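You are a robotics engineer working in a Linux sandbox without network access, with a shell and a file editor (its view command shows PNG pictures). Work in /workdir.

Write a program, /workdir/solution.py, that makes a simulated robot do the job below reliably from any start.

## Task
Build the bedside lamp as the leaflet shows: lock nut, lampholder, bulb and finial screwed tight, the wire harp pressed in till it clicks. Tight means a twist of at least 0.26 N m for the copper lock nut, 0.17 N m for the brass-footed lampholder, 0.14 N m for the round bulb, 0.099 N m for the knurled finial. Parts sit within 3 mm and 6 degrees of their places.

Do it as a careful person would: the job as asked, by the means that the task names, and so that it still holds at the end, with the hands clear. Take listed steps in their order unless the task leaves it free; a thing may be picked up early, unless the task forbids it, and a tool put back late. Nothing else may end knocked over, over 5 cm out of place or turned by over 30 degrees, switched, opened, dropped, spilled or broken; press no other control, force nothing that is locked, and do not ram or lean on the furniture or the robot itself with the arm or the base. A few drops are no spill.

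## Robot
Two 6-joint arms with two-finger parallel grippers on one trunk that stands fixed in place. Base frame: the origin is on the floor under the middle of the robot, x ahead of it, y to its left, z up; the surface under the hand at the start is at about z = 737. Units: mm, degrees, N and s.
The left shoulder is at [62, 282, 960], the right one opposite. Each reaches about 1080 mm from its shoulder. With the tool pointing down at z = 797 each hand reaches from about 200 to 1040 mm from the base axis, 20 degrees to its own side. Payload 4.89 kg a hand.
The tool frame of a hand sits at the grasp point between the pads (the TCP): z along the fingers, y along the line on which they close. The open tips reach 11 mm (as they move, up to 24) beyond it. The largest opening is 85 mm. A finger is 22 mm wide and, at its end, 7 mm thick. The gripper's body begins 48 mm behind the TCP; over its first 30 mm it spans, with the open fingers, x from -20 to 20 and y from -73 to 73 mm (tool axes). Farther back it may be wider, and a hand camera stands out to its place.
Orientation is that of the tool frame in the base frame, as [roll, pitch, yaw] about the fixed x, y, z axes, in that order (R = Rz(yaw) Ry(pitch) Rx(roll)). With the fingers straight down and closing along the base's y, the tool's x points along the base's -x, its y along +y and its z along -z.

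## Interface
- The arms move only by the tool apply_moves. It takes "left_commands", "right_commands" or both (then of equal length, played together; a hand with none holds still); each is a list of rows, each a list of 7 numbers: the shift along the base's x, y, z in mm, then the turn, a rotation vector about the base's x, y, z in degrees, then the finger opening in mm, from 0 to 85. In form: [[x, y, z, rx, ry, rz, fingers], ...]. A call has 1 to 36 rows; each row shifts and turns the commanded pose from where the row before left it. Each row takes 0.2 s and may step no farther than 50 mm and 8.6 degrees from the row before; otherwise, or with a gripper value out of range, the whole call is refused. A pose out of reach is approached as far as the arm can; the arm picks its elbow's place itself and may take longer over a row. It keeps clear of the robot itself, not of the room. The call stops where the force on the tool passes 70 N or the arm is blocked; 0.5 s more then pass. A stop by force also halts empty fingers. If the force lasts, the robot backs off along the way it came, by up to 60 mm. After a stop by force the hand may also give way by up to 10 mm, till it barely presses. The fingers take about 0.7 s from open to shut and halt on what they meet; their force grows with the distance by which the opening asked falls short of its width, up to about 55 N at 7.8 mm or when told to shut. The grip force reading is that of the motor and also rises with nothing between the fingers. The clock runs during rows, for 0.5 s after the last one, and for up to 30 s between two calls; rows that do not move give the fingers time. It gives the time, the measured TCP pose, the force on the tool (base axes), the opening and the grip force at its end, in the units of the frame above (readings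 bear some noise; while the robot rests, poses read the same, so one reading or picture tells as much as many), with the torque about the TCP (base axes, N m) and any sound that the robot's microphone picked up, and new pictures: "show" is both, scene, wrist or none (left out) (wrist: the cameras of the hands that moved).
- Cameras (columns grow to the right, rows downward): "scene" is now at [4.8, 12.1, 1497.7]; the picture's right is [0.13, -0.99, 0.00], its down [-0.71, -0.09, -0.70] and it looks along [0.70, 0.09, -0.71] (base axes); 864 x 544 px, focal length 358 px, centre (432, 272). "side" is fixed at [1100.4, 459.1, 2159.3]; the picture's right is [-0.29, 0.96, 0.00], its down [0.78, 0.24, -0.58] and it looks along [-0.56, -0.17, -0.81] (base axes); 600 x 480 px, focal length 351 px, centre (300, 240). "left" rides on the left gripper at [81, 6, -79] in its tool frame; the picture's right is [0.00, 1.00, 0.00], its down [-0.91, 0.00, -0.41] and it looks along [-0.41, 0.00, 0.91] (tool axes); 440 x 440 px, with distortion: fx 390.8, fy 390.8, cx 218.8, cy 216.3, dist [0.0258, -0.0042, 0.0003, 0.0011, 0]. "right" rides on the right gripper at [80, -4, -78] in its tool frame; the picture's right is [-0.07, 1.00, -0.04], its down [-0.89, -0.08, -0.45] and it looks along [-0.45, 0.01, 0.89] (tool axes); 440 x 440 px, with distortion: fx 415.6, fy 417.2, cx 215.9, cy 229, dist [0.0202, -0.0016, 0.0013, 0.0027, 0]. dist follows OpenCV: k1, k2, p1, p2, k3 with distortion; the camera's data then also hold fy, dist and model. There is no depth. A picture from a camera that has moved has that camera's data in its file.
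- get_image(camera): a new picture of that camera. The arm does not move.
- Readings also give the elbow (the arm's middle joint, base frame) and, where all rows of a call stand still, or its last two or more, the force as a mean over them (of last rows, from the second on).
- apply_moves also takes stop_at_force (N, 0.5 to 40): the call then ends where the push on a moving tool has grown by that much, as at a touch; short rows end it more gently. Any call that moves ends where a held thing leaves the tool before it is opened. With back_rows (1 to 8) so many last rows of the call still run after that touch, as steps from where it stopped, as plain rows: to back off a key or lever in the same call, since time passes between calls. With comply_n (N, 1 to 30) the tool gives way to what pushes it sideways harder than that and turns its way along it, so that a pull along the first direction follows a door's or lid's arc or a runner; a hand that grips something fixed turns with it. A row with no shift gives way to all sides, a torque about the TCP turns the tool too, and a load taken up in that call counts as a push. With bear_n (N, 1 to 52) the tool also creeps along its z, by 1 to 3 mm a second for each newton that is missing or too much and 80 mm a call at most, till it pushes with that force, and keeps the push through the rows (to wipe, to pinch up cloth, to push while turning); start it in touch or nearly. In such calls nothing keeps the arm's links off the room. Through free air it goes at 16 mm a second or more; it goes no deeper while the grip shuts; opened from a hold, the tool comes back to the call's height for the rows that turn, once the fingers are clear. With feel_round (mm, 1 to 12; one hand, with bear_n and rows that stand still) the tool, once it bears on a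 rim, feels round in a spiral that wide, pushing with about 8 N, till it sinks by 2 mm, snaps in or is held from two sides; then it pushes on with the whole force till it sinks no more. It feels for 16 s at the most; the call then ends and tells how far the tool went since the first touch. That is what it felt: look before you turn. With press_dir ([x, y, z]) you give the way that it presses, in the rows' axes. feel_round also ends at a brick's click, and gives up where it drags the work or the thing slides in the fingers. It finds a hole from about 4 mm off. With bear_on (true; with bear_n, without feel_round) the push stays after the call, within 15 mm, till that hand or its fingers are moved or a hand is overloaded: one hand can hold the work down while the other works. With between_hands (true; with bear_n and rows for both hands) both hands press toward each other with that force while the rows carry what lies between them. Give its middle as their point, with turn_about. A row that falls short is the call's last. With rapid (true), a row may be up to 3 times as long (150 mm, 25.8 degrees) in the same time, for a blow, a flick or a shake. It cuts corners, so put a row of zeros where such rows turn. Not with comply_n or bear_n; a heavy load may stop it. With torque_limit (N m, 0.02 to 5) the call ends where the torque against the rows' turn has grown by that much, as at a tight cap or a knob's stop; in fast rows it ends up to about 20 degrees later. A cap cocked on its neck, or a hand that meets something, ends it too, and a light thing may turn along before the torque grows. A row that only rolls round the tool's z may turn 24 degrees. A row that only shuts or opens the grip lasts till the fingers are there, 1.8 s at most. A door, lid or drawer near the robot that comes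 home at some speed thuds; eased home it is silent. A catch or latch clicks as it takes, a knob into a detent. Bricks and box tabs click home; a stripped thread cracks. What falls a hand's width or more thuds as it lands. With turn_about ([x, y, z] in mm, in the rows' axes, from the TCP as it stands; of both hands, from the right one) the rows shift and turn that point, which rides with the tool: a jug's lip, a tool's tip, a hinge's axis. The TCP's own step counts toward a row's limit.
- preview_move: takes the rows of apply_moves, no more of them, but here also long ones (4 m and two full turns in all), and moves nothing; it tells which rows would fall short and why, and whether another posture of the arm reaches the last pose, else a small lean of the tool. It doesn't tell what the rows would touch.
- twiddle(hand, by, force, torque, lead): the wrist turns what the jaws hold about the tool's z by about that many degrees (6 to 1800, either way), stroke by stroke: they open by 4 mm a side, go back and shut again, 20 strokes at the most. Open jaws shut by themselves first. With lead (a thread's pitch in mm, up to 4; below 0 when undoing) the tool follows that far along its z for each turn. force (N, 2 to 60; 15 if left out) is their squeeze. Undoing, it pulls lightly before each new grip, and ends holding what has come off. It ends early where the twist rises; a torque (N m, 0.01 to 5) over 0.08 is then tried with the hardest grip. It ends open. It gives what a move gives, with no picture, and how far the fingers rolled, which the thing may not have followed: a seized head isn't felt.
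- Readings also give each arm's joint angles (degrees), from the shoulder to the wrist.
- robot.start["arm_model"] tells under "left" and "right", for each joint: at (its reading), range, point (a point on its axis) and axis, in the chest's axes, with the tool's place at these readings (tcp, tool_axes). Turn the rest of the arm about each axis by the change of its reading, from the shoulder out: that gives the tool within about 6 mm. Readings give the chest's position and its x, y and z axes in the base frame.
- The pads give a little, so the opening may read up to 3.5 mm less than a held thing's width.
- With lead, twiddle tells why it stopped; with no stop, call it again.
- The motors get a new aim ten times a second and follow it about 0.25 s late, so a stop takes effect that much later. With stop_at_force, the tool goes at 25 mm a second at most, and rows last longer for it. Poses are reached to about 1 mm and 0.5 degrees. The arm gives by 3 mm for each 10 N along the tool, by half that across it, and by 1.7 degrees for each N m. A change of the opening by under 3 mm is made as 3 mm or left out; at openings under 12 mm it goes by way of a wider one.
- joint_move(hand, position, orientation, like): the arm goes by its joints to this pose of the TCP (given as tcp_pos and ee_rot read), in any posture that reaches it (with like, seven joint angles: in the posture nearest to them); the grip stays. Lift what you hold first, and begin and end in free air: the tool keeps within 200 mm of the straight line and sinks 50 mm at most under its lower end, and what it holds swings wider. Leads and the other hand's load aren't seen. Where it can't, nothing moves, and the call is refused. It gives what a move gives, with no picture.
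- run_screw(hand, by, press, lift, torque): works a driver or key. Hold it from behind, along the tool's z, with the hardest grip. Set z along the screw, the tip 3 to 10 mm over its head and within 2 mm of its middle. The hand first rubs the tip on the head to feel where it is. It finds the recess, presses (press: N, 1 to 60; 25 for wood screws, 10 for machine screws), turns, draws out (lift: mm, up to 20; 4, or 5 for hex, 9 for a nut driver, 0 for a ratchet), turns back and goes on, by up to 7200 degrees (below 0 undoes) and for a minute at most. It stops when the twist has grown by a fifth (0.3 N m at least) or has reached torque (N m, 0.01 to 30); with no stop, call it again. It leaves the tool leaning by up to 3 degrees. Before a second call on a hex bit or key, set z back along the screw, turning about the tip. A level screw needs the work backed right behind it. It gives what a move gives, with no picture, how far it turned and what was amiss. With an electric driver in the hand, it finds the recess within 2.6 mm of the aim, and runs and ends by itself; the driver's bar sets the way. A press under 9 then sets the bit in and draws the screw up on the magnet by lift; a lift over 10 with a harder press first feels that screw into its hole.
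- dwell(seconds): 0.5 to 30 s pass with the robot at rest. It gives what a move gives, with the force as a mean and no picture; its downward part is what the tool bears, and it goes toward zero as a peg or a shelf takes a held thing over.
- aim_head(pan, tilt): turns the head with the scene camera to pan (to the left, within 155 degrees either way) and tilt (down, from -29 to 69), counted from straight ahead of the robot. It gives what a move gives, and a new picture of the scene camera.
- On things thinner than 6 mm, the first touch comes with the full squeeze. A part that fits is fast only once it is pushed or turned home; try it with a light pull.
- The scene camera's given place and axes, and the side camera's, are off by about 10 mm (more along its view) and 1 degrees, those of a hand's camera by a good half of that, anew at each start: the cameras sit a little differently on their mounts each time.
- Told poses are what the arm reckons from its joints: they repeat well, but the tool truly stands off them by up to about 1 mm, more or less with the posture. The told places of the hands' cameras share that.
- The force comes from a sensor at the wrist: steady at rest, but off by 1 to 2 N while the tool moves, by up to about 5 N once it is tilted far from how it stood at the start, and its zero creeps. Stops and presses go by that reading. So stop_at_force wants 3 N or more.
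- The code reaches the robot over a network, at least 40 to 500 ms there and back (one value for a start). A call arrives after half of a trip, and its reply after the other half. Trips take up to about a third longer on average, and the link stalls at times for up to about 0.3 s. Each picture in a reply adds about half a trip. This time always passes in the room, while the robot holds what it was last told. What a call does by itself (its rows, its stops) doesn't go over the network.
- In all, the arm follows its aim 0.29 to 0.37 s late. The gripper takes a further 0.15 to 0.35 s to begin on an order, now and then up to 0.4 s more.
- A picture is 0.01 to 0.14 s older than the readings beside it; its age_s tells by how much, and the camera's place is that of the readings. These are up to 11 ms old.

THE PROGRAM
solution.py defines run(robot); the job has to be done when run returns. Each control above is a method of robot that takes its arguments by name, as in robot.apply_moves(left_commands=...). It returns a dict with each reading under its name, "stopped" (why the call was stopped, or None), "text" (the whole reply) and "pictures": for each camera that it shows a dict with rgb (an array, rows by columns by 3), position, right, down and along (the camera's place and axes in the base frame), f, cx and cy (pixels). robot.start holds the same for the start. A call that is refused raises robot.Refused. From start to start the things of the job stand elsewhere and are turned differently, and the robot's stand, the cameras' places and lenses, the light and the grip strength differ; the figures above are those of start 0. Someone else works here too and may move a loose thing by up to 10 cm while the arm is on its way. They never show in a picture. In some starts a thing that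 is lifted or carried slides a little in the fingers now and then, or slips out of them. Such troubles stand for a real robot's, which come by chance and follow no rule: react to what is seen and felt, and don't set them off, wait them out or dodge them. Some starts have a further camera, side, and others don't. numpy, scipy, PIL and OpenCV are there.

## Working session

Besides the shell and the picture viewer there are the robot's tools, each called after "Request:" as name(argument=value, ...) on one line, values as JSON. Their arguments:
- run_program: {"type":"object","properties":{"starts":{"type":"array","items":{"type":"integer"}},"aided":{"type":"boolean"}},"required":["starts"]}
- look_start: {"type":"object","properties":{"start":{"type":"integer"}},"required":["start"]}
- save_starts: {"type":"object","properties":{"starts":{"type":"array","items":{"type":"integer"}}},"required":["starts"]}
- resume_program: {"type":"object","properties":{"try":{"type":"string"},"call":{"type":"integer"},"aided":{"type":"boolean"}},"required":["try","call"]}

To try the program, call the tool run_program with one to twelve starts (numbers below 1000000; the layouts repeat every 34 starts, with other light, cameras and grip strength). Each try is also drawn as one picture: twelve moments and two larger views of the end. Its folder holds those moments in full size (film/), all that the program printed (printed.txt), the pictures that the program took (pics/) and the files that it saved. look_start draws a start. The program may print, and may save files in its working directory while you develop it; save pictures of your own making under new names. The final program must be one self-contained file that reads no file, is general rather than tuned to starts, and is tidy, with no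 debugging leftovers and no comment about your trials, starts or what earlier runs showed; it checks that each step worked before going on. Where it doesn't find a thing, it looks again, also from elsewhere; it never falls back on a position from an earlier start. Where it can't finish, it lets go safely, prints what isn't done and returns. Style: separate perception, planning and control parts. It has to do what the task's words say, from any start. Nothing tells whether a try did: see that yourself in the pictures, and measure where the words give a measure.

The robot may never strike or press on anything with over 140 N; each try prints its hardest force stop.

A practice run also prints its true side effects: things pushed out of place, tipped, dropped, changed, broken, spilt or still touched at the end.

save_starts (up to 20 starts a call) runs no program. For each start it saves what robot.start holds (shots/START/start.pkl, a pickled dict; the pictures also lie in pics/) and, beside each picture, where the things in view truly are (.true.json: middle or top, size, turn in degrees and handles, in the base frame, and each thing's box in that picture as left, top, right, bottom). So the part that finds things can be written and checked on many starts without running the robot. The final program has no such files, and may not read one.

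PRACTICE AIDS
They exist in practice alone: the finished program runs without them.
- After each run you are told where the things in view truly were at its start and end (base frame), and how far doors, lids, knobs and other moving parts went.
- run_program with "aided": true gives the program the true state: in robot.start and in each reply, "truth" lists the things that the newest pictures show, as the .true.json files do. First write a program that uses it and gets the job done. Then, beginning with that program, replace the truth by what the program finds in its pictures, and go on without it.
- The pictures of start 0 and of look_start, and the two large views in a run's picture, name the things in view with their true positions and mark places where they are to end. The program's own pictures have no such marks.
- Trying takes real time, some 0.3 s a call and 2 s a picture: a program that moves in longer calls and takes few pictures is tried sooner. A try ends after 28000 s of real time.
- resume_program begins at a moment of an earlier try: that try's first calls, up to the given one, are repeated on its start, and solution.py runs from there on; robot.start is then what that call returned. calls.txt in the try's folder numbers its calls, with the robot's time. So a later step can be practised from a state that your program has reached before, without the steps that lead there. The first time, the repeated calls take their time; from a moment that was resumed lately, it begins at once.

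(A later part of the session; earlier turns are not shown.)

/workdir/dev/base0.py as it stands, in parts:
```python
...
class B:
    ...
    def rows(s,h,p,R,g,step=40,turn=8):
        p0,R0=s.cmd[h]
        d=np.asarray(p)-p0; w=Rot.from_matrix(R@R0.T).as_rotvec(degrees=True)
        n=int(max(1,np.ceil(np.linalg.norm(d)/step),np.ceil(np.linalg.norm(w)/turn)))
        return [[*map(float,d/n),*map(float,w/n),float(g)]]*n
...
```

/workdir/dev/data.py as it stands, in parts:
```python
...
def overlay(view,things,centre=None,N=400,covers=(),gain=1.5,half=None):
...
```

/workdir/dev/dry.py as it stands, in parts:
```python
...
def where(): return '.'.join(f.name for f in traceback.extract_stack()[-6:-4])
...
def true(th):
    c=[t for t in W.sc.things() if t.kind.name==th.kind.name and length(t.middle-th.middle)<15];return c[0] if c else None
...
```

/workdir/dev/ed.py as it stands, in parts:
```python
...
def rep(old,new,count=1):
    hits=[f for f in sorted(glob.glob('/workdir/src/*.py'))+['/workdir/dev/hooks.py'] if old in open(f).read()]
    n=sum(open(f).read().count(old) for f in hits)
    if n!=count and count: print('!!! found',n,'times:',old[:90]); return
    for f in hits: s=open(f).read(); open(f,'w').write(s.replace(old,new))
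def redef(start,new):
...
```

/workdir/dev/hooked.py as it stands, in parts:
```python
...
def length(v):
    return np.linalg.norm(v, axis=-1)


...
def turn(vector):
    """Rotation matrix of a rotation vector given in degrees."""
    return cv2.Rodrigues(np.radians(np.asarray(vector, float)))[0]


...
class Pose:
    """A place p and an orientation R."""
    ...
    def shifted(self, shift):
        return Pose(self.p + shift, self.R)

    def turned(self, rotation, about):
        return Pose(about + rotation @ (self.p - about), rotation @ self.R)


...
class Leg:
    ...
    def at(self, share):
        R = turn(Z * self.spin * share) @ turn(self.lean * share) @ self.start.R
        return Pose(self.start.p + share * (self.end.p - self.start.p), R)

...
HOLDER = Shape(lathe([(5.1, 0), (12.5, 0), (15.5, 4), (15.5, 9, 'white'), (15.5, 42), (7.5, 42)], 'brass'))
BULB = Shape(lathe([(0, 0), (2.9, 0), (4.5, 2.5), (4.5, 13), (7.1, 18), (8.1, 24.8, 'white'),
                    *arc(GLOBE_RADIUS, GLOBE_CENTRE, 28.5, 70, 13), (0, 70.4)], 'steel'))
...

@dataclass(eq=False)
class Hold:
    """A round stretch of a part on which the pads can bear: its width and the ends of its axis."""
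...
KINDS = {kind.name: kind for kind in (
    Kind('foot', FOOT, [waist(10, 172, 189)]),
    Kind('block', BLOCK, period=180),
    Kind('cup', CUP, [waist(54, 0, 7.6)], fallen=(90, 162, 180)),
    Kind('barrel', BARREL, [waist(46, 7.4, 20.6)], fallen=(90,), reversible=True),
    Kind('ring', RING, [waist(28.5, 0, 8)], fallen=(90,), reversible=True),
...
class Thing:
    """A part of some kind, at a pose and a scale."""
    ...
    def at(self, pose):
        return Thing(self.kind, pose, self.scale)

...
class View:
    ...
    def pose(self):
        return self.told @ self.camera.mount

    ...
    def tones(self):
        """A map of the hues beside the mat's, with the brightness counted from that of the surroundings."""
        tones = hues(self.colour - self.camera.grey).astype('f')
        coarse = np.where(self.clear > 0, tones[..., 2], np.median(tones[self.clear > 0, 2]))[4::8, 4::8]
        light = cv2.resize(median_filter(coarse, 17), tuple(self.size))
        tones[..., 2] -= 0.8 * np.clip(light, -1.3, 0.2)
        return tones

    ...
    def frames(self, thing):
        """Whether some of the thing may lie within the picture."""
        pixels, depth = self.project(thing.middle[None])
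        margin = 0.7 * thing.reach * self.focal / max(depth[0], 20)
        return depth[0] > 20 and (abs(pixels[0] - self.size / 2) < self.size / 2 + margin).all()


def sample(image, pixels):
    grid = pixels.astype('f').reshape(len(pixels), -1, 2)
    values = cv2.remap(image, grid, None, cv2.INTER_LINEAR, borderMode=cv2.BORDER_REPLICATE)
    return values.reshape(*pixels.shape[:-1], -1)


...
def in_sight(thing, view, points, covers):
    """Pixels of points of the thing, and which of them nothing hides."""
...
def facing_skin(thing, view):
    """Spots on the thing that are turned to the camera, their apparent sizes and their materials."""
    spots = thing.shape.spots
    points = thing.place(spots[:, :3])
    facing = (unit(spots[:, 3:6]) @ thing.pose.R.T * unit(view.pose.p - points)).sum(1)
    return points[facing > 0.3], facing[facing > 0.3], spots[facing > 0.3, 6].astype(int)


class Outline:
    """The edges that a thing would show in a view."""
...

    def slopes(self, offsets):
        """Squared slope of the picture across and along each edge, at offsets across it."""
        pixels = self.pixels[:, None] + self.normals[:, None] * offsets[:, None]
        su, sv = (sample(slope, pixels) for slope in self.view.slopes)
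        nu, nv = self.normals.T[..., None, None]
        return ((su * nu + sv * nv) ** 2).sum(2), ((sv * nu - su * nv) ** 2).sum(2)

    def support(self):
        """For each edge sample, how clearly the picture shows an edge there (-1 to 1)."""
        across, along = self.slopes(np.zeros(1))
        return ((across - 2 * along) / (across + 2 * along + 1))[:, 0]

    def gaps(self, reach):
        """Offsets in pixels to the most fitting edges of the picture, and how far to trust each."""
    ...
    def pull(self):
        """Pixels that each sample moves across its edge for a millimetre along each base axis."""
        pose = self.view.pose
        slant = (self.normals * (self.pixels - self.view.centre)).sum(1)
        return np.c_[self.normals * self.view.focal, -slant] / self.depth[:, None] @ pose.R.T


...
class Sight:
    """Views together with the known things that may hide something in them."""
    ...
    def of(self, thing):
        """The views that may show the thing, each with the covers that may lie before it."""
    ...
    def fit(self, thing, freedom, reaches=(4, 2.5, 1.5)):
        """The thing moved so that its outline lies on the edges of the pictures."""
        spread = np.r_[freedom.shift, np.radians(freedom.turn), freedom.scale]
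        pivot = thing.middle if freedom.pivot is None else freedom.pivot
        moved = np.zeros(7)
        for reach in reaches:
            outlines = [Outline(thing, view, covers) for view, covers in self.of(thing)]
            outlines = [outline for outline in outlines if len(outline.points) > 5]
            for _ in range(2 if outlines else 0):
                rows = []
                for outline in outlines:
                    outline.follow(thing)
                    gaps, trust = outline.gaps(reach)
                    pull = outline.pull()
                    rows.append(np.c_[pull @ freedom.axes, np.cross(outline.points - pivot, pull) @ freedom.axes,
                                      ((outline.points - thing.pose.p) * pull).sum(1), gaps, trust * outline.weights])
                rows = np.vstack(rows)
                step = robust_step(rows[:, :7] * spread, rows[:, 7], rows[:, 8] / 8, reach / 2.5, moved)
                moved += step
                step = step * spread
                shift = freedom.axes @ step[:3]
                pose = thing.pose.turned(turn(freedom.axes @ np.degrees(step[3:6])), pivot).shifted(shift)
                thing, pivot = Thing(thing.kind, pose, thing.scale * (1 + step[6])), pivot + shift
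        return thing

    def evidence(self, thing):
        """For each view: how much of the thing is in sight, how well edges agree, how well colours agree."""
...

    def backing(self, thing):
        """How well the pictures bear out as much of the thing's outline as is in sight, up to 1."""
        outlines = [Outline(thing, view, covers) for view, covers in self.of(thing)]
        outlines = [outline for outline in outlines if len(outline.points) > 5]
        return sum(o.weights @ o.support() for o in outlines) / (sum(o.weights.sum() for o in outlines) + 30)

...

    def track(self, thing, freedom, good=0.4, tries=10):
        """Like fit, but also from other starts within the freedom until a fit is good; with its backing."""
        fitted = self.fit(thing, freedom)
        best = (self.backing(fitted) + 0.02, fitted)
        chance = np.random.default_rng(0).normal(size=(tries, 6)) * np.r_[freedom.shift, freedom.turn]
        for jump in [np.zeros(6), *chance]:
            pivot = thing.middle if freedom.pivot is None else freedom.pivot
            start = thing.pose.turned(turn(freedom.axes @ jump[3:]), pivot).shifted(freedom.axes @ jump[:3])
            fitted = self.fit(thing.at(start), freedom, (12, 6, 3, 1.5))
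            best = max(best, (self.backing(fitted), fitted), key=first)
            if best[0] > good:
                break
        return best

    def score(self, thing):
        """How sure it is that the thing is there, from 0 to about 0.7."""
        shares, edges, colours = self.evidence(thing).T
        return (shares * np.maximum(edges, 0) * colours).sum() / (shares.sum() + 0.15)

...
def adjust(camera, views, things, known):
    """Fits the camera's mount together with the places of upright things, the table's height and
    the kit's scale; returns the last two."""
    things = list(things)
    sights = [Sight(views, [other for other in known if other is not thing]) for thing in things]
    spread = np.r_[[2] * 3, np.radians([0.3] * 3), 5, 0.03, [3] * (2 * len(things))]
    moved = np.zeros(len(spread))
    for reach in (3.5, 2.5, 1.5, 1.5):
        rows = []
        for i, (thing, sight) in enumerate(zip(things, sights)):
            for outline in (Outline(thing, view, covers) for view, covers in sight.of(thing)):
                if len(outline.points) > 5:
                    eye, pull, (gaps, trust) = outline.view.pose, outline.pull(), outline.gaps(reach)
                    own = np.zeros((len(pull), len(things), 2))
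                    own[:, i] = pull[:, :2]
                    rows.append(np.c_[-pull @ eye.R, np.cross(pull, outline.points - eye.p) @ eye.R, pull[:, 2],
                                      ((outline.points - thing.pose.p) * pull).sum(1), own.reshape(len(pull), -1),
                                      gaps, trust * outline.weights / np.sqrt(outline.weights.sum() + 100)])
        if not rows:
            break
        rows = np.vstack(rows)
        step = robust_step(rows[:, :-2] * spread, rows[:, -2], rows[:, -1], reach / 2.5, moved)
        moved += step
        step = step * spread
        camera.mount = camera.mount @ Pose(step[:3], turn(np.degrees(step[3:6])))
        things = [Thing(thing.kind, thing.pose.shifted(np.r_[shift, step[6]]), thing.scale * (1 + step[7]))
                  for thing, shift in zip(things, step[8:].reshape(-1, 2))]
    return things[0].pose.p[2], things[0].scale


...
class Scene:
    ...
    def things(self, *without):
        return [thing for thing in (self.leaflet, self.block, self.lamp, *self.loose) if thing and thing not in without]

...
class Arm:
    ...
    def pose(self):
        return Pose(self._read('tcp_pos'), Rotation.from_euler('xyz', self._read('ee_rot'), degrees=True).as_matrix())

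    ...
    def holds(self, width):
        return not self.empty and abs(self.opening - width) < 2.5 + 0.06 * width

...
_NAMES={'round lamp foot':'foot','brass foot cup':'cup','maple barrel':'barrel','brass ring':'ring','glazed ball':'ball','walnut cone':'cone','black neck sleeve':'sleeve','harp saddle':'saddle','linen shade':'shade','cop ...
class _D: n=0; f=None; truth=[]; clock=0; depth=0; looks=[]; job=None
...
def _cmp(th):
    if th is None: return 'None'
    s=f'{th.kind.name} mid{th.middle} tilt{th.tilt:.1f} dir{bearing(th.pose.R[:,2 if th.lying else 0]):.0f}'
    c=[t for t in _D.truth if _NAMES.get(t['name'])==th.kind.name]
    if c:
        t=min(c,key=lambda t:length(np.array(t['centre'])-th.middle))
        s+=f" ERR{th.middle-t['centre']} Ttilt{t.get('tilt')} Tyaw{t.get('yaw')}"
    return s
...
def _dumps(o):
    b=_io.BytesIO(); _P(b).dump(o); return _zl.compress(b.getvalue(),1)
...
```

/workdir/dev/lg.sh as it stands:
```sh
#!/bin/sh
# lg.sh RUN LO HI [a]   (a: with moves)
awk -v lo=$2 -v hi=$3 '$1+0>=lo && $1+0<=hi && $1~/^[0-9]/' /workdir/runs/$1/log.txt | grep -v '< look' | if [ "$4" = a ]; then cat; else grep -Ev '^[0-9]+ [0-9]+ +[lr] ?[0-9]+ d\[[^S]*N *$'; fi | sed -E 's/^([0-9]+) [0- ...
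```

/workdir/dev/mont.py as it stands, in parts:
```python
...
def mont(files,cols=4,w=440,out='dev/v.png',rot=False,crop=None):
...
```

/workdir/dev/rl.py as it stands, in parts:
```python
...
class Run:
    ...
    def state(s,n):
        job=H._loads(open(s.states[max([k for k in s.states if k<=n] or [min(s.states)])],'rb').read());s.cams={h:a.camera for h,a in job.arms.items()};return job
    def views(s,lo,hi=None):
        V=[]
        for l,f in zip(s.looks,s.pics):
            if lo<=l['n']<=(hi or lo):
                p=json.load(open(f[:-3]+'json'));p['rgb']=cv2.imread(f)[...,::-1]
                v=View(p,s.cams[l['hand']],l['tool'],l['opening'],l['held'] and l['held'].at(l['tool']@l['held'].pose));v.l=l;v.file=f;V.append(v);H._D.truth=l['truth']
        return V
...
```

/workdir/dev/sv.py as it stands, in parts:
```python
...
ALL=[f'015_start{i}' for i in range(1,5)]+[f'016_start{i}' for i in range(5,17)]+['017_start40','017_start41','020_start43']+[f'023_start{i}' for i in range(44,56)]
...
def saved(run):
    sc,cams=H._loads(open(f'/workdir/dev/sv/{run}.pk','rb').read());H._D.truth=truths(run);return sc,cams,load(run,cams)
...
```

```bash
cd /workdir && cat > /tmp/e.py <<'E'
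import sys; sys.path.insert(0,'/workdir/dev')
from ed import *
rep("""(0, 0), (2.9, 0), (4.5, 2.5), (4.5, 13), (7.1, 18), (8.1, 24.8, 'white'),""","""(0, 0), (4.2, 0), (6.2, 2.3), (6.2, 15), (9.5, 24.5, 'white'),""")
rep("""                    pull = outline.pull()
                    rows.append(np.c_[pull @ freedom.axes, np.cross(outline.points - pivot, pull) @ freedom.axes,
""","""                    pull, levers = outline.pull(), outline.anchors(thing) - pivot
                    rows.append(np.c_[pull @ freedom.axes, np.cross(levers, pull) @ freedom.axes,
""")
rep("""    def slopes(self, offsets):
""","""    def anchors(self, thing):
        \"\"\"The points with which the samples move when the thing turns; a sphere's contour goes with its centre.\"\"\"
        smooth = (self.edges[:, 12] == 0) & (length(self.points - thing.handle) < thing.kind.holds[0].width / 2 + 2)
        return np.where(smooth[:, None] & bool(thing.kind.rolls), thing.handle, self.points)

    def slopes(self, offsets):
""")
redef("    def backing(self, thing):", '''    def outlines(self, thing):
        outlines = [Outline(thing, view, covers) for view, covers in self.of(thing)]
        return [outline for outline in outlines if len(outline.points) > 5]

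    def backing(self, thing, expected=0):
        """How well the pictures bear out the thing's outline, up to 1: what is in sight, or so many pixels at least."""
        outlines = self.outlines(thing)
        return sum(o.weights @ o.support() for o in outlines) / (max(extent(outlines), expected) + 30)
''')
rep("""            outlines = [Outline(thing, view, covers) for view, covers in self.of(thing)]
            outlines = [outline for outline in outlines if len(outline.points) > 5]
            for _ in range(2""","""            outlines = self.outlines(thing)
            for _ in range(2""")
rep("""@dataclass
class Freedom:""","""def extent(outlines):
    return sum(outline.weights.sum() for outline in outlines)


@dataclass
class Freedom:""")
redef("    def track(self, thing, freedom, good=0.4, tries=10):", '''    def track(self, thing, freedom, good=0.4, tries=10):
        """Like fit, but also from other starts within the freedom until a fit is good; with its backing.

        A fit gains nothing by turning faint edges out of sight.
        """
        expected = extent(self.outlines(thing))
        fitted = self.fit(thing, freedom)
        merit, best = self.backing(fitted, expected) + 0.02, fitted
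        chance = np.random.default_rng(0).normal(size=(tries, 6)) * np.r_[freedom.shift, freedom.turn]
        for jump in [np.zeros(6), *chance]:
            pivot = thing.middle if freedom.pivot is None else freedom.pivot
            start = thing.pose.turned(turn(freedom.axes @ jump[3:]), pivot).shifted(freedom.axes @ jump[:3])
            fitted = self.fit(thing.at(start), freedom, (12, 6, 3, 1.5))
            merit, best = max((merit, best), (self.backing(fitted, expected), fitted), key=first)
            if merit > good:
                break
        return self.backing(best), best
''')
rep("""            for outline in (Outline(thing, view, covers) for view, covers in sight.of(thing)):
                if len(outline.points) > 5:
                    eye, pull, (gaps, trust) = outline.view.pose, outline.pull(), outline.gaps(reach)
                    own = np.zeros((len(pull), len(things), 2))
                    own[:, i] = pull[:, :2]
                    rows.append(np.c_[-pull @ eye.R, np.cross(pull, outline.points - eye.p) @ eye.R, pull[:, 2],
                                      ((outline.points - thing.pose.p) * pull).sum(1), own.reshape(len(pull), -1),
                                      gaps, trust * outline.weights / np.sqrt(outline.weights.sum() + 100)])
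""","""            for outline in sight.outlines(thing):
                eye, pull, (gaps, trust) = outline.view.pose, outline.pull(), outline.gaps(reach)
                own = np.zeros((len(pull), len(things), 2))
                own[:, i] = pull[:, :2]
                rows.append(np.c_[-pull @ eye.R, np.cross(pull, outline.points - eye.p) @ eye.R, pull[:, 2],
                                  ((outline.points - thing.pose.p) * pull).sum(1), own.reshape(len(pull), -1),
                                  gaps, trust * outline.weights / np.sqrt(outline.weights.sum() + 100)])
""")
E
python3 /tmp/e.py; cat dev/ed.py | head -30; grep -n "" runs/023_start53/log.txt | sed -n '160,200p' | cut -d: -f2- | grep -v "< look" | cut -c1-190
```

```text
import glob
def rep(old,new,count=1):
    hits=[f for f in sorted(glob.glob('/workdir/src/*.py'))+['/workdir/dev/hooks.py'] if old in open(f).read()]
    n=sum(open(f).read().count(old) for f in hits)
    if n!=count and count: print('!!! found',n,'times:',old[:90]); return
    for f in hits: s=open(f).read(); open(f,'w').write(s.replace(old,new))
def redef(start,new):
    "replace the def/class block that begins with this text"
    hits=[f for f in sorted(glob.glob('/workdir/src/*.py')) if '\n'+start in open(f).read()]
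    if len(hits)!=1 or open(hits[0]).read().count('\n'+start)!=1: print('!!! block',len(hits),start); return
    L=open(hits[0]).read().split('\n');i=next(k for k,l in enumerate(L) if l.startswith(start));ind=len(start)-len(start.lstrip());j=i+1
    while j<len(L) and (not L[j].strip() or len(L[j])-len(L[j].lstrip())>ind): j+=1
    if new:
        while not L[j-1].strip(): j-=1
    L[i:j]=new.strip('\n').split('\n') if new else []
    open(hits[0],'w').write('\n'.join(L))
100 233 < sight_resting barrel mid[815.5 -138.1 760.2] tilt0.0 dir0 ERR[0.5 -0.1 0.2] Ttilt0 Tyaw-47.0 (0.1s)
101 235  r 2 d[0 0.6 0 0 0 0] g55.0 -> [807.9 -140.3 817.4] F[-2 0 2.5] Tz-0.03 w55.2 0.0N 
102 239  r15 d[0 0 -44.9 0 0 0] g55.0 stop4 -> [808.2 -140.2 772.5] F[-1.7 0 2.5] Tz0.00 w55.2 0.0N 
103 242  r 1 d[0 0 0 0 0 0] g0.0 -> [808.1 -140.2 772.7] F[-1.6 0.2 2.9] Tz-0.03 w45.2 78.0N 
104 243  r 7 d[0 0 45 0 0 0] g0.0 -> [807.9 -140.2 815.2] F[-2 0.4 1.8] Tz-0.06 w21.2 2.4N STOP:row 6 (right held thing left the tool; the co
104 243 !!SNAG in build stopped in row 6 (right hand): the held thing left the tool; the commanded pose is now the measured one
104 243 > put_back 
105 245  r 3 d[0 0 0 0 0 0] g0.0 -> [807.9 -140.2 815.3] F[-2.3 0.1 2.1] Tz-0.02 w0.0 64.4N 
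106 247  r 1 d[0 0 0 0 0 0] g55.0 -> [807.9 -140.2 815.3] F[-2.2 0.1 2] Tz-0.01 w54.8 0.0N 
106 247 > build =========== barrel
107 249  r 5 d[0 0 20 0 0 0] g55.0 -> [807.9 -140.2 835.3] F[-1.7 -0.1 1.5] Tz0.00 w54.8 0.1N 
108 251  r 1 d[0 0 0 0 0 0] g85.0 -> [807.9 -140.2 835.4] F[-1.4 0 1.6] Tz0.00 w85.2 0.0N 
109 255  r15 d[19.9 -12.3 145.5 17 54.4 -64.7] g85.0 -> [827.5 -152.7 981.1] F[-1.1 -0.1 1.3] Tz-0.02 w85.2 0.1N 
111 262  r26 d[-12.4 33.2 -0 0 0 140] g85.0 -> [815.3 -119.4 981] F[0.3 0.7 -0.3] Tz0.00 w85.2 0.0N 
113 266  r13 d[-76.1 -47.3 -13.9 19.4 -13.3 -69.9] g85.0 -> [739.5 -166.1 967] F[-0.6 -0.2 1.2] Tz0.00 w85.2 0.0N 
114 266 < find barrel 0.75 barrel mid[816.5 -141.6 760.9] tilt0.0 dir0 ERR[0.5 -0.6 0.9] Ttilt0 Tyaw-53.0 (0.6s)
114 266 < plan_site [749.2 113.3 747.5] ['ring'] (0.1s)
114 266 < plan_part right barrel tool [809.2 -143.6 772.7] ax[39.1 10.5 -40.5] yaw-165.0 lean45 cost10 held[12.5 0 23.2] goal None (1.0s)
114 266 > take right barrel tool [809.2 -143.6 772.7] ax[39.1 10.5 -40.5] yaw-165.0 lean45 cost10 held[12.5 0 23.2]
115 270  r 1 d[0 0 0 0 0 0] g55.0 -> [739.5 -166.1 966.9] F[-0.8 -0.1 1.3] Tz0.00 w55.2 0.2N 
116 273  r13 d[69.9 23 -149.1 10.6 -33.3 -5.5] g55.0 -> [809.1 -143.6 817.3] F[-1.2 -0.2 2.6] Tz0.02 w55.2 0.2N 
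117 273 < track barrel backing 0.74 hue 0.70 moved[0.2 -0 -0.8] turned[0 0 0] (0.1s)
117 273 < sight_resting barrel mid[816.7 -141.6 760.1] tilt0.0 dir0 ERR[0.7 -0.6 0.1] Ttilt0 Tyaw-53.0 (0.1s)
118 278  r15 d[-0.1 -0.1 -45.4 0 0 0] g55.0 stop4 -> [809.5 -143.5 772.4] F[-1.8 0.5 1.8] Tz-0.07 w55.2 0.0N 
119 280  r 1 d[0 0 0 0 0 0] g0.0 -> [809.4 -143.6 772.6] F[-2 0.3 1.9] Tz-0.06 w44.0 76.6N 
120 282  r 7 d[0 0 45 0 0 0] g0.0 -> [808.8 -143.6 817] F[-1.3 0.7 1.6] Tz-0.09 w31.2 1.2N STOP:row 7 (right held thing left the tool; the co
120 282 !!SNAG in build stopped in row 7 (right hand): the held thing left the tool; the commanded pose is now the measured one
120 282 > put_back 
121 284  r 3 d[0 0 0 0 0 0] g0.0 -> [808.9 -143.6 816.8] F[-1.2 0.5 1.2] Tz-0.07 w0.0 64.2N 
122 286  r 1 d[0 0 0 0 0 0] g55.0 -> [808.9 -143.6 816.8] F[-1 0.6 1.3] Tz-0.08 w55.2 0.1N 
122 286 > sweep 
123 288  r 5 d[0 0 20 0 0 0] g55.0 -> [809.1 -143.4 836.7] F[-1.4 0 2] Tz-0.01 w55.2 0.1N 
124 289  r 1 d[0 0 0 0 0 0] g85.0 -> [809.1 -143.4 836.7] F[-1.3 -0.1 2] Tz-0.01 w85.2 0.0N 
125 292  r11 d[-143.8 178.6 220.7 -16.2 51.4 4.9] g85.0 -> [665.2 35.1 1058] F[0.2 -0.3 0.6] Tz0.01 w85.2 0.1N 
127 295  r 7 d[25 -145 0 0 1 -30] g85.0 -> [690.4 -110.1 1057.9] F[-1.3 0.3 0.4] Tz0.02 w85.2 0.0N 
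```

```bash
cd /workdir; W=150 dev/lg.sh 023_start53 160 330 | grep -v -E "^161 < (track|sight_rest)|plan_part|^[0-9]+ [lr] ?[0-9]+ d.*touch|plan_site|locate_lamp|> put_on|> enter|track foot" | cut -c1-140 | head -90; grep -E "^161 .*< track" runs/023_start53/log.txt | awk '{printf "%s %s/%s; ",$5,$7,$9}'
```

```text
162 < track shade backing 0.75 hue 0.77 moved[-0 0.1 -0.1] turned[0 0 -0]
162 < sight_resting shade mid[894.7 280.4 793.4] tilt0.0 dir49 ERR[0.7 -0.6 0.4] Ttilt0 Tyaw-71.0
162 < track harp backing 0.71 hue 0.58 moved[0 -0 0] turned[-0 -0 -0]
162 < sight_resting harp mid[897.7 -100.4 816.3] tilt1.5 dir-91 ERR[0.7 -0.4 1.3] Ttilt1 Tyaw-90.0
162 < track cone backing 0.78 hue 0.83 moved[0 0.1 -0] turned[0 0 0]
162 < sight_resting cone mid[819.7 -51.3 759.4] tilt0.0 dir0 ERR[0.7 -1.3 0.4] Ttilt0 Tyaw-80.0
162 < track nut backing 0.91 hue 0.91 moved[-0 0 -0.1] turned[0 0 0]
162 < sight_resting nut mid[777.6 -3.5 751.8] tilt0.0 dir0 ERR[0.6 -0.5 0.8] Ttilt0 Tyaw-126.0
162 < track ring backing 0.92 hue 0.91 moved[-0.2 0.1 -0.1] turned[0 0 0]
162 < sight_resting ring mid[766.4 155.6 751.3] tilt0.0 dir0 ERR[0.4 -0.4 0.3] Ttilt0 Tyaw113.0
162 < track ring backing 0.92 hue 0.79 moved[-0 0.2 -0.1] turned[0 0 0]
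162 < sight_resting ring mid[691.2 217.8 751.4] tilt0.0 dir0 ERR[0.2 -1.2 0.4] Ttilt0 Tyaw-81.0
162 < track lampholder backing 0.67 hue 0.83 moved[-0.2 -0.1 -0.3] turned[0 0 -0.2]
162 < sight_resting lampholder mid[689.4 -106.6 761.5] tilt90.1 dir163 ERR[0.4 -0.6 -0.5] Ttilt90 Tyaw-18.0
162 < track saddle backing 0.49 hue 0.81 moved[0.2 -0.1 -0.3] turned[0 0 0]
162 < sight_resting saddle mid[748.8 -249.9 754.6] tilt0.0 dir103 ERR[0.8 -0.9 0.6] Ttilt0 Tyaw-77.0
162 < track sleeve backing 0.46 hue 0.72 moved[-0.1 0.3 -0] turned[0 0 0]
162 < sight_resting sleeve mid[654 361.4 754.3] tilt0.0 dir0 ERR[1 -0.6 1.3] Ttilt0 Tyaw25.0
162 < track ball backing 0.54 hue 0.39 moved[0.6 0.4 0] turned[0 0 0]
162 < sight_resting ball mid[721.6 365 768.8] tilt0.0 dir0 ERR[0.6 -0 0.8] Ttilt0 Tyaw118.0
162 < track bulb backing 0.61 hue 0.90 moved[0 0.1 -0.2] turned[0 -0.1 -0.2]
162 < sight_resting bulb mid[624.8 -223.3 763.3] tilt69.9 dir29 ERR[-0.2 0.7 0.3] Ttilt70 Tyaw-109.0
162 < track finial backing 0.31 hue 0.86 moved[0.2 -0.5 -0.6] turned[-1.4 -0.7 0.5]
162 < sight_resting finial mid[615.3 80 754.6] tilt98.5 dir-92 ERR[0.3 -2 0.6] Ttilt100 Tyaw-3.0
162 > build =========== barrel
169 < find barrel 0.74 barrel mid[839.3 -145.7 760.9] tilt0.0 dir0 ERR[0.3 -0.7 0.9] Ttilt0 Tyaw-75.0
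169 > take right barrel tool [833.4 -147.3 773] ax[35.6 9.5 -43.9] yaw-165.0 lean40 cost9 held[11.6 -0 23.5]
172 < track barrel backing 0.03 hue 0.45 moved[6.9 5.5 0.1] turned[0 0 0]
172 < sight_resting None
172 !!SNAG in take the barrel is not where it was
172 > build =========== barrel
179 < find barrel 0.73 barrel mid[783.5 -219.9 760.8] tilt0.0 dir0 ERR[0.5 0.1 0.8] Ttilt0 Tyaw-76.0
179 > take right barrel tool [776.9 -223.7 772.7] ax[35.1 20.3 -40.5] yaw-150.0 lean45 cost10 held[12.5 0 23.2]
182 < track barrel backing 0.74 hue 0.48 moved[-0.2 -0.1 -0.5] turned[0 0 0]
182 < sight_resting barrel mid[783.3 -220 760.3] tilt0.0 dir0 ERR[0.3 -0 0.3] Ttilt0 Tyaw-76.0
190 < track barrel backing 0.64 hue 0.31 moved[-0.3 -0.3 1] turned[0 -0.1 0]
190 < sight_load barrel mid[867.5 99.8 965.7] tilt0.2 dir-15 ERR[0.5 -0.2 -0.3] Ttilt0 Tyaw-91.0
193 < enter at [0.3 0.3 -5]
196 < lower over -0.1
199 < find_on_lamp 0.59 over seat -0.1 barrel mid[878 59.2 792.6] tilt0.1 dir-0 ERR[-0 -0.8 -0.4] Ttilt0 Tyaw-92.0
199 > build =========== ring
199 > take left ring tool [683.9 215.8 774.4] ax[35.6 9.5 -43.9] yaw-165.0 lean40 cost38 held[11.5 0 25.4]
204 < track ring backing 0.76 hue 0.89 moved[-0.8 0.1 0.1] turned[0 0 0]
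204 < sight_resting ring mid[690.4 217.9 751.4] tilt0.0 dir0 ERR[-0.6 -1.1 0.4] Ttilt0 Tyaw-81.0
212 < track ring backing 0.74 hue 0.56 moved[-0.9 -0.1 1.9] turned[-0 -0.9 0]
212 < sight_load ring mid[889.4 100 956.8] tilt0.7 dir-30 ERR[0.4 -1 0.8] Ttilt0 Tyaw-111.0
215 < enter at [0.5 0.5 -4.8]
217 < lower over 0.4
220 < find_on_lamp 0.52 over seat 0.6 ring mid[877.1 59.6 811] tilt0.0 dir-0 ERR[0.1 -0.4 1] Ttilt0 Tyaw-112.0
220 > build =========== ball
220 > take right ball tool [714.8 358.2 776.9] ax[31 31 -36.8] yaw-135.0 lean50 cost2 held[16.1 0 26.1]
224 < track ball backing 0.70 hue 0.40 moved[-0.3 -0.3 -0.9] turned[0 0 0]
224 < sight_resting ball mid[721.3 364.7 767.8] tilt0.0 dir0 ERR[0.3 -0.3 -0.2] Ttilt0 Tyaw118.0
229 r22 d[128 -340.7 161.6 0 0 -45] g0.0 -> [777.1 192.1 922.2] F[-2 0.4 2.1] Tz-0.11 w0.0 30.9N STOP:row 14 (right held thing left the tool
229 !!SNAG in put_on stopped in row 14 (right hand): the held thing left the tool; the commanded pose is now the measured one
229 > put_back 
231 > build =========== ball
239 < find ball 0.27 ball mid[794 124.4 770.2] tilt95.0 dir26 ERR[-1 -1.6 0.2] Ttilt76 Tyaw-62.0
239 > confirm ['ball']
245 < find ball 0.34 ball mid[795.2 125.6 769.8] tilt75.0 dir27 ERR[0.2 -0.4 -0.2] Ttilt76 Tyaw-62.0
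245 > take left ball tool [798.2 127.1 782.4] ax[-13.2 -6.7 -55.3] yaw-153.3 lean60 cost8 held[18.2 0 23.6]
248 < track ball backing 0.66 hue 0.57 moved[0.2 0.2 0.1] turned[0.1 -0.1 1.2]
248 < sight_resting ball mid[795.3 125.8 769.9] tilt74.9 dir28 ERR[0.3 -0.2 -0.1] Ttilt76 Tyaw-62.0
256 < track ball backing 0.65 hue 0.34 moved[-0.1 0.1 -0.1] turned[0.2 -0.6 -1.4]
256 < sight_load ball mid[864.4 106.2 974.2] tilt1.2 dir-15 ERR[0.4 -0.8 0.2] Ttilt4 Tyaw-109.0
263 < enter at [2.1 0 -5.2]
288 < lower over 59.6
292 < find_on_lamp None
292 > check_lamp 
299 < find_on_lamp 0.73 over seat -0.6 ball mid[875 56.9 835] tilt0.1 dir-0 ERR[0 -1.1 0] Ttilt0 Tyaw-113.0
299 > build =========== ring
299 > take left ring tool [763.1 156.5 775.2] ax[27.7 -7.4 -49.6] yaw165.0 lean30 cost38 held[10.9 -0 25.8]
302 < track ring backing 0.08 hue 0.62 moved[-16.1 -2.4 -0.6] turned[0 0 0]
302 < sight_resting None
302 !!SNAG in take the ring is not where it was
302 > build =========== ring
309 < find ring 0.76 ring mid[756 146.9 751.6] tilt0.0 dir0 ERR[1 -1.1 0.6] Ttilt0 Tyaw114.0
309 > take left ring tool [749 148.8 774.2] ax[35.6 -9.5 -43.9] yaw165.0 lean40 cost34 held[11.5 0 24.9]
312 < track ring backing 0.72 hue 0.91 moved[-1.2 0.3 0] turned[0 0 0]
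312 < sight_resting ring mid[754.8 147.2 751.6] tilt0.0 dir0 ERR[-0.2 -0.8 0.6] Ttilt0 Tyaw114.0
317 l16 d[109.4 -130.3 161 0 0 0] g0.0 -> [747.2 148.8 858.5] F[-0.7 0 -1.7] Tz0.02 w0.0 57.2N STOP:row 5 (left held thing left the tool; th
317 !!SNAG in put_on stopped in row 5 (left hand): the held thing left the tool; the commanded pose is now the measured one
317 > put_back 
319 > sweep 
```

```bash
cd /workdir; W=130 dev/lg.sh 023_start53 258 290 a | cut -c1-120; grep -h "< lower" runs/023_start*/log.txt | awk '{printf "%s ",$6}'; cat /tmp/sv.txt
```

```text
258 l 5 d[0 0 -20.9 0 0 0] g0.0 -> [866 61.8 959.5] F[-0.8 -0.6 -2.7] Tz0.13 w49.2 76.4N 
259 l 9 d[0 0 -8 0 0 0] g0.0 stop4 -> [867.4 62.5 954.5] F[2.4 0.2 -3.3] Tz0.13 w49.2 76.2N STOP:row 8 (left touch
260 l 3 d[0 0 3 0 0 0] g0.0 -> [865.9 62.1 958] F[-0.8 -0.2 -2.9] Tz0.09 w49.2 75.9N 
261 l 2 d[-0.2 -0.4 2.2 0 0.1 0] g0.0 -> [865.9 62 960.4] F[-0.6 -0.1 -3.1] Tz0.05 w49.2 76.6N 
262 l 2 d[1.3 0.1 -0.7 0 0 0.1] g0.0 -> [867.2 61.8 959.8] F[-0.5 -0.2 -3.2] Tz0.07 w49.2 76.4N 
263 l 9 d[0 0 -8 0 0 0] g0.0 stop4 -> [867.7 62.1 951.5] F[0.5 2.2 -2.8] Tz0.10 w49.2 75.9N 
263 < enter at [2.1 0 -5.2]
264 l 3 d[0 0 0 0 0 0] g0.0 -> [867.7 62 951.5] F[0.8 2.2 -2.9] Tz0.11 w49.2 76.3N 
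265 l32 d[0 0 -111.5 0 0 0] g0.0 stop4 -> [867.4 61.9 928.2] F[-0.7 0.9 -3.4] Tz0.07 w49.2 76.3N STOP:row 8 (left touch
266 l 3 d[0 0 -1 0 0 0] g0.0 -> [867.2 62.2 926.8] F[-1.4 0.3 -2.7] Tz0.07 w49.2 75.9N 
267 l 3 d[-0.9 -0.5 1.1 0 0 0] g0.0 -> [867.1 62 927.2] F[1 2.3 -3.9] Tz0.13 w49.2 77.0N 
268 l26 d[0 0 -87.2 0 0 0] g0.0 stop4 -> [866.6 61.8 919.1] F[0.7 0.3 -4.1] Tz0.11 w49.2 76.2N STOP:row 5 (left touch
269 l 3 d[0 0 -1 0 0 0] g0.0 -> [866.8 61.6 919.5] F[1.7 2.8 -2.7] Tz0.13 w49.2 76.1N 
270 l 3 d[0.6 0.3 0.9 0 0 0] g0.0 -> [866.8 61.6 919.5] F[-0.5 0.3 -2.5] Tz0.10 w49.2 76.2N 
271 l25 d[0 0 -79.5 0 0 0] g0.0 stop4 -> [866.7 61.6 908.2] F[-1.1 -1 -5.5] Tz0.14 w49.2 76.0N STOP:row 5 (left touch
272 l 3 d[0 0 -1 0 0 0] g0.0 -> [866.6 61.4 909] F[-1.1 -0.5 -3] Tz0.11 w49.2 76.6N 
273 l 3 d[-0.7 -0.7 1.1 0 0 0] g0.0 -> [866.6 61.3 909] F[0.7 1.5 -4.7] Tz0.20 w49.2 76.2N 
274 l22 d[0 0 -69 0 0 0] g0.0 stop4 -> [867.1 61.9 906.1] F[-0.6 1.4 -7.9] Tz0.15 w49.2 75.3N STOP:row 3 (left touch
275 l 3 d[0 0 -1 0 0 0] g0.0 -> [866.7 61.2 907.5] F[0.1 2.4 -7.5] Tz0.15 w49.2 75.8N 
276 l 3 d[-0.6 0.2 1.1 0 0 0] g0.0 -> [866.4 61.5 907.7] F[0.1 1.4 -8.9] Tz0.13 w49.2 76.6N 
277 l22 d[0 0 -67.7 0 0 0] g0.0 stop4 -> [866.5 61.5 905.3] F[-0.2 1.2 -8.7] Tz0.12 w49.2 75.9N STOP:row 4 (left touch
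278 l 3 d[0 0 -1 0 0 0] g0.0 -> [866 61.6 906.3] F[0.1 -0.2 -5.7] Tz0.15 w49.2 76.0N 
279 l 3 d[-0.2 -0.8 1 0 0 0] g0.0 -> [865.8 61.3 906.2] F[0.3 2.3 -7.2] Tz0.15 w49.2 75.8N 
280 l22 d[0 0 -66.2 0 0 0] g0.0 stop4 -> [865.9 61.3 904.8] F[-0.5 0.8 -6.1] Tz0.15 w49.2 76.2N STOP:row 3 (left touch
281 l 3 d[0 0 -1 0 0 0] g0.0 -> [865.8 60.9 904.7] F[0.3 2.2 -6.9] Tz0.16 w49.2 76.8N 
282 l 3 d[-0.5 0 1 0 0 0] g0.0 -> [865.8 60.8 904.8] F[0.5 2.8 -7.7] Tz0.18 w49.2 76.1N 
283 l21 d[0 0 -64.8 0 0 0] g0.0 stop4 -> [865.8 60.7 903.7] F[1.3 0.7 -4.8] Tz0.20 w49.2 76.5N STOP:row 3 (left touch
284 l 3 d[0 0 -1 0 0 0] g0.0 -> [865.8 60.6 903.7] F[1 2.5 -3.5] Tz0.24 w49.2 75.9N 
285 l 3 d[0.3 0.4 1 0 0 0] g0.0 -> [865.5 60.6 903.7] F[0.7 0.1 -5.5] Tz0.21 w49.2 76.2N 
286 l21 d[0 0 -63.7 0 0 0] g0.0 stop4 -> [865.6 61 901.3] F[-0.4 0.7 -8.2] Tz0.19 w49.2 76.1N STOP:row 3 (left touch
287 l 3 d[0 0 -1 0 0 0] g0.0 -> [865.2 60.7 902.2] F[-0.1 -0.1 -6.2] Tz0.13 w49.2 75.7N 
288 l 3 d[-0.3 -0.8 1 0 0 0] g0.0 -> [865 60.3 902.1] F[0.3 2.2 -8.9] Tz0.13 w49.2 75.7N 
288 < lower over 59.6
289 l 1 d[0 0 0 0 0 0] g58.8 -> [865 60.4 902.3] F[-0.5 -0.2 -1.9] Tz0.08 w58.8 0.1N 
290 l 7 d[0 0 45 0 0 0] g58.8 -> [864.5 59.6 949.3] F[-1.1 -0.2 -2.1] Tz0.11 w58.8 0.0N 
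1.4 -0.3 -0.3 0.4 1.0 0.1 0.7 0.3 -1.1 0.8 -0.3 0.6 -0.2 1.2 0.4 -0.5 0.5 0.7 0.4 -0.9 0.6 -0.9 2.0 -0.1 0.3 0.4 0.2 0.3 -0.1 0.4 59.6 0.3 -0.0 -0.1 0.2 -2.0 1.0 -0.0 0.1 0.3 1.1 0.6 -0.5 0.0 -1.8 1.1 0.6 015_start1 32s doubtful [] missing [] bad []
015_start2 33s doubtful ['saddle', 'finial'] missing [] bad []
015_start4 29s doubtful [] missing [] bad []
015_start3 33s doubtful [] missing [] bad ['sleeve:-1']
016_start5 36s doubtful ['finial'] missing [] bad []
016_start6 31s doubtful ['finial'] missing [] bad []
016_start7 33s doubtful ['saddle'] missing [] bad []
016_start8 40s doubtful ['finial'] missing [] bad []
```

```bash
cd /workdir; top -bn1 | head -12 | tail -7; while pgrep -f dev/sv.py >/dev/null && [ $((++i)) -lt 110 ]; do sleep 5; done; tail -n +9 /tmp/sv.txt
```

```text
  PID USER      PR  NI    VIRT    RES    SHR S  %CPU  %MEM     TIME+ COMMAND
 9621 agent     20   0  671532 324436  30888 R  97.7   8.0   2:33.73 python3.13
 9622 agent     20   0  679088 331740  30636 R  97.7   8.1   2:34.57 python3.13
  443 root      20   0   34908  17836   4948 S   4.9   0.4   4:08.70 python3.13
    1 root      10 -10   66184  14148  10116 S   0.0   0.3   2:03.47 process_a+
    2 root      20   0       0      0      0 S   0.0   0.0   0:00.01 kthreadd
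016_start9 38s doubtful ['saddle', 'finial'] missing [] bad []
016_start10 38s doubtful ['finial'] missing [] bad []
016_start11 32s doubtful ['finial'] missing [] bad []
016_start12 35s doubtful ['finial'] missing [] bad ['bulb:11']
016_start13 35s doubtful ['saddle'] missing [] bad ['finial:-1']
016_start14 33s doubtful ['cup'] missing [] bad []
016_start15 33s doubtful ['finial'] missing [] bad []
016_start16 30s doubtful [] missing [] bad []
017_start40 35s doubtful ['finial'] missing [] bad []
017_start41 36s doubtful ['finial'] missing ['saddle'] bad []
020_start43 35s doubtful ['saddle'] missing [] bad []
023_start44 40s doubtful ['finial'] missing [] bad []
023_start45 36s doubtful ['finial'] missing [] bad []
023_start46 32s doubtful ['finial'] missing [] bad []
023_start47 32s doubtful ['saddle'] missing [] bad []
023_start48 35s doubtful ['finial'] missing ['barrel'] bad ['cup:310']
023_start49 31s doubtful [] missing ['shade', 'harp', 'cone'] bad []
023_start50 30s doubtful [] missing [] bad []
023_start51 32s doubtful [] missing [] bad []
023_start52 35s doubtful [] missing [] bad []
023_start53 32s doubtful ['ball', 'finial'] missing [] bad []
023_start54 33s doubtful ['finial'] missing [] bad []
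023_start55 30s doubtful ['saddle', 'finial'] missing [] bad ['saddle:494', 'finial:-1']
```

```bash
cd /workdir; grep -E "^38 .*find" runs/023_start49/log.txt | awk '{printf "%s %s; ",$5,$6}'; echo; grep -E "^38 .*find" runs/023_start48/log.txt | awk '{printf "%s %s; ",$5,$6}'; echo; cat > dev/sv2.py <<'E'
"""true things of each survey -> dev/sv/RUN.true.pk"""
from sv import *
def one(run):
    sc,cams,V=saved(run);T=H._D.truth;out=[]
    for t in T:
        n=H._NAMES[t['name']];k=KINDS[n]
        c=[th for th in sc.things() if th.kind is k and length(th.middle-t['centre'])<4]
        if c: out.append(Thing(k,c[0].pose,c[0].scale));continue
        S=Sight(V[::2]);G=[]
        for yaw in (range(0,360,15) if t['tilt']>20 else range(0,120,10) if n=='shade' else [t['yaw']]):
            R=turn(Z*yaw)@turn(Y*(t['tilt'] if t['tilt']>20 else 0));G.append(Thing(k,Pose(t['centre']-R@k.shape.middle*sc.scale,R),sc.scale))
        th=max(G,key=S.backing);out.append(Sight(V).fit(th,Freedom((1,1,1),(0,0,5))))
    out+=[th for th in sc.loose if th.kind.name not in [H._NAMES[t['name']] for t in T]]+[sc.block]
    open(f'/workdir/dev/sv/{run}.true.pk','wb').write(H._dumps(out))
    rows=[]
    for th in out:
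        S=Sight(V,[o for o in out if o is not th]);e=S.evidence(th);tones=[]
        main=np.bincount(th.shape.spots[:,6].astype(int)).argmax()
        for v,c in S.of(th):
            p,a,pa=facing_skin(th,v);px,seen=in_sight(th,v,p,c);seen&=pa==main
            if seen.sum()>10: tones.append(np.median(sample(v.tones,px[seen]),axis=0))
        rows.append((run,th.kind.name,np.average(e[:,1],weights=e[:,0]),np.average(e[:,2],weights=e[:,0]),*np.median(tones,axis=0)))
    return rows
if __name__=='__main__':
    import multiprocessing as mp
    with mp.Pool(2) as p: rows=sum(p.map(one,ALL,1),[])
    pickle.dump(rows,open('/tmp/rows.pk','wb'))
    for n in KINDS:
        r=np.array([x[2:] for x in rows if x[1]==n]);names=[x[0][9:] for x in rows if x[1]==n]
        q=lambda c:'%5.2f %5.2f %5.2f'%tuple(np.percentile(r[:,c],[0,50,100]))
        print(f'{n:10s} edge {q(0)} col {q(1)} | rg {q(2)} bg {q(3)} v {q(4)} | worst',[names[i] for i in np.argsort(r[:,0]*r[:,1])[:3]])
E
time dev/py dev/sv2.py
```

```text
foot 0.50; block 0.31; shade 0.53; cup 0.46; barrel 0.56; ball 0.56; cone 0.15; nut 0.40; ring 0.47; ring 0.43; bulb 0.38; lampholder 0.45; saddle 0.41; sleeve 0.34; finial 0.28; 
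foot 0.58; block 0.59; shade 0.60; cup 0.29; barrel 0.08; ball 0.55; cone 0.53; nut 0.69; ring 0.70; ring 0.55; bulb 0.49; lampholder 0.59; 
foot       edge  0.70  0.78  0.83 col  0.48  0.70  0.82 | rg  0.19  0.24  0.30 bg -0.26 -0.16 -0.07 v -0.59 -0.44 -0.35 | worst ['45', '15', '2']
block      edge  0.44  0.85  0.90 col  0.64  0.85  0.92 | rg  0.10  0.19  0.26 bg -0.38 -0.29 -0.15 v -0.34 -0.06  0.11 | worst ['49', '15', '5']
cup        edge  0.84  0.92  0.95 col  0.51  0.78  0.89 | rg  0.12  0.17  0.21 bg -0.86 -0.60 -0.47 v -0.33 -0.05  0.21 | worst ['47', '49', '15']
barrel     edge  0.69  0.83  0.91 col  0.63  0.88  0.95 | rg  0.08  0.12  0.18 bg -0.38 -0.27 -0.19 v -0.20  0.05  0.33 | worst ['16', '50', '2']
ring       edge  0.74  0.93  0.97 col  0.42  0.78  0.93 | rg  0.04  0.15  0.23 bg -0.73 -0.55 -0.27 v -0.43  0.14  0.80 | worst ['9', '6', '49']
ball       edge  0.54  0.78  0.86 col  0.40  0.72  0.83 | rg -0.70 -0.56 -0.39 bg -0.07  0.08  0.16 v -0.56 -0.39 -0.23 | worst ['53', '2', '7']
cone       edge  0.70  0.77  0.92 col  0.20  0.74  0.84 | rg  0.17  0.20  0.30 bg -0.38 -0.18 -0.11 v -1.11 -0.79 -0.60 | worst ['49', '4', '2']
sleeve     edge  0.45  0.67  0.78 col  0.54  0.74  0.86 | rg -0.04 -0.02  0.03 bg -0.06  0.03  0.08 v -1.17 -0.77 -0.03 | worst ['15', '49', '53']
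saddle     edge  0.24  0.51  0.64 col  0.49  0.79  0.93 | rg -0.03  0.00  0.05 bg -0.10 -0.02  0.08 v -0.20  0.23  0.77 | worst ['41', '7', '55']
nut        edge  0.71  0.92  0.95 col  0.43  0.76  0.91 | rg  0.34  0.41  0.52 bg -0.47 -0.34 -0.15 v -0.84 -0.15  0.31 | worst ['50', '5', '49']
lampholder edge  0.45  0.69  0.80 col  0.52  0.82  0.89 | rg -0.03  0.00  0.04 bg -0.08 -0.01  0.05 v -0.02  0.38  0.71 | worst ['6', '45', '40']
bulb       edge  0.38  0.61  0.76 col  0.63  0.84  0.92 | rg -0.04 -0.01  0.02 bg -0.04  0.02  0.07 v  0.19  0.38  0.59 | worst ['40', '11', '12']
harp       edge  0.56  0.67  0.71 col  0.54  0.75  0.84 | rg  0.15  0.18  0.26 bg -0.56 -0.46 -0.31 v -0.37 -0.28 -0.17 | worst ['45', '5', '9']
shade      edge  0.69  0.76  0.84 col  0.63  0.78  0.86 | rg  0.02  0.04  0.10 bg -0.16 -0.11 -0.04 v -0.14 -0.02  0.19 | worst ['47', '11', '13']
finial     edge  0.20  0.35  0.52 col  0.53  0.80  0.86 | rg  0.12  0.16  0.23 bg -0.73 -0.52 -0.38 v -0.54 -0.35 -0.19 | worst ['8', '2', '41']
real	0m21.231s
user	0m40.363s
sys	0m0.539s
```

```bash
cd /workdir; cat > /tmp/a.py <<'E'
from sv import *
sc,cams,V=saved('023_start49');print(H._cmp(sc.block));R=Run('023_start49');b=R.state(300).scene.block;print(H._cmp(b))
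ims=[overlay(v,[sc.block,b],b.middle,N=330,half=130) for v in V if v.frames(b)][:5]
for run,lo,hi in (('023_start44',39,52),('023_start46',39,52),('023_start53',39,60),('023_start55',51,56)):
    R=Run(run);job=R.state(100);th=[t for t in job.scene.loose if t.kind.name=='finial'][0];W=[v for v in R.views(lo,hi) if v.frames(th) and length(v.pose.p-th.middle)<200]
    print(Sight(W).evidence(th)[:,1])
    ims+=[overlay(v,[th],N=330,half=18) for v in W[:3]]
mont(ims[:15],5,330)
E
dev/py /tmp/a.py
```

```text
block mid[570.83 -87.06 748.79] tilt0.0 dir91
block mid[886.93 -73.3  748.88] tilt0.0 dir92
[]
[]
[]
[]
```

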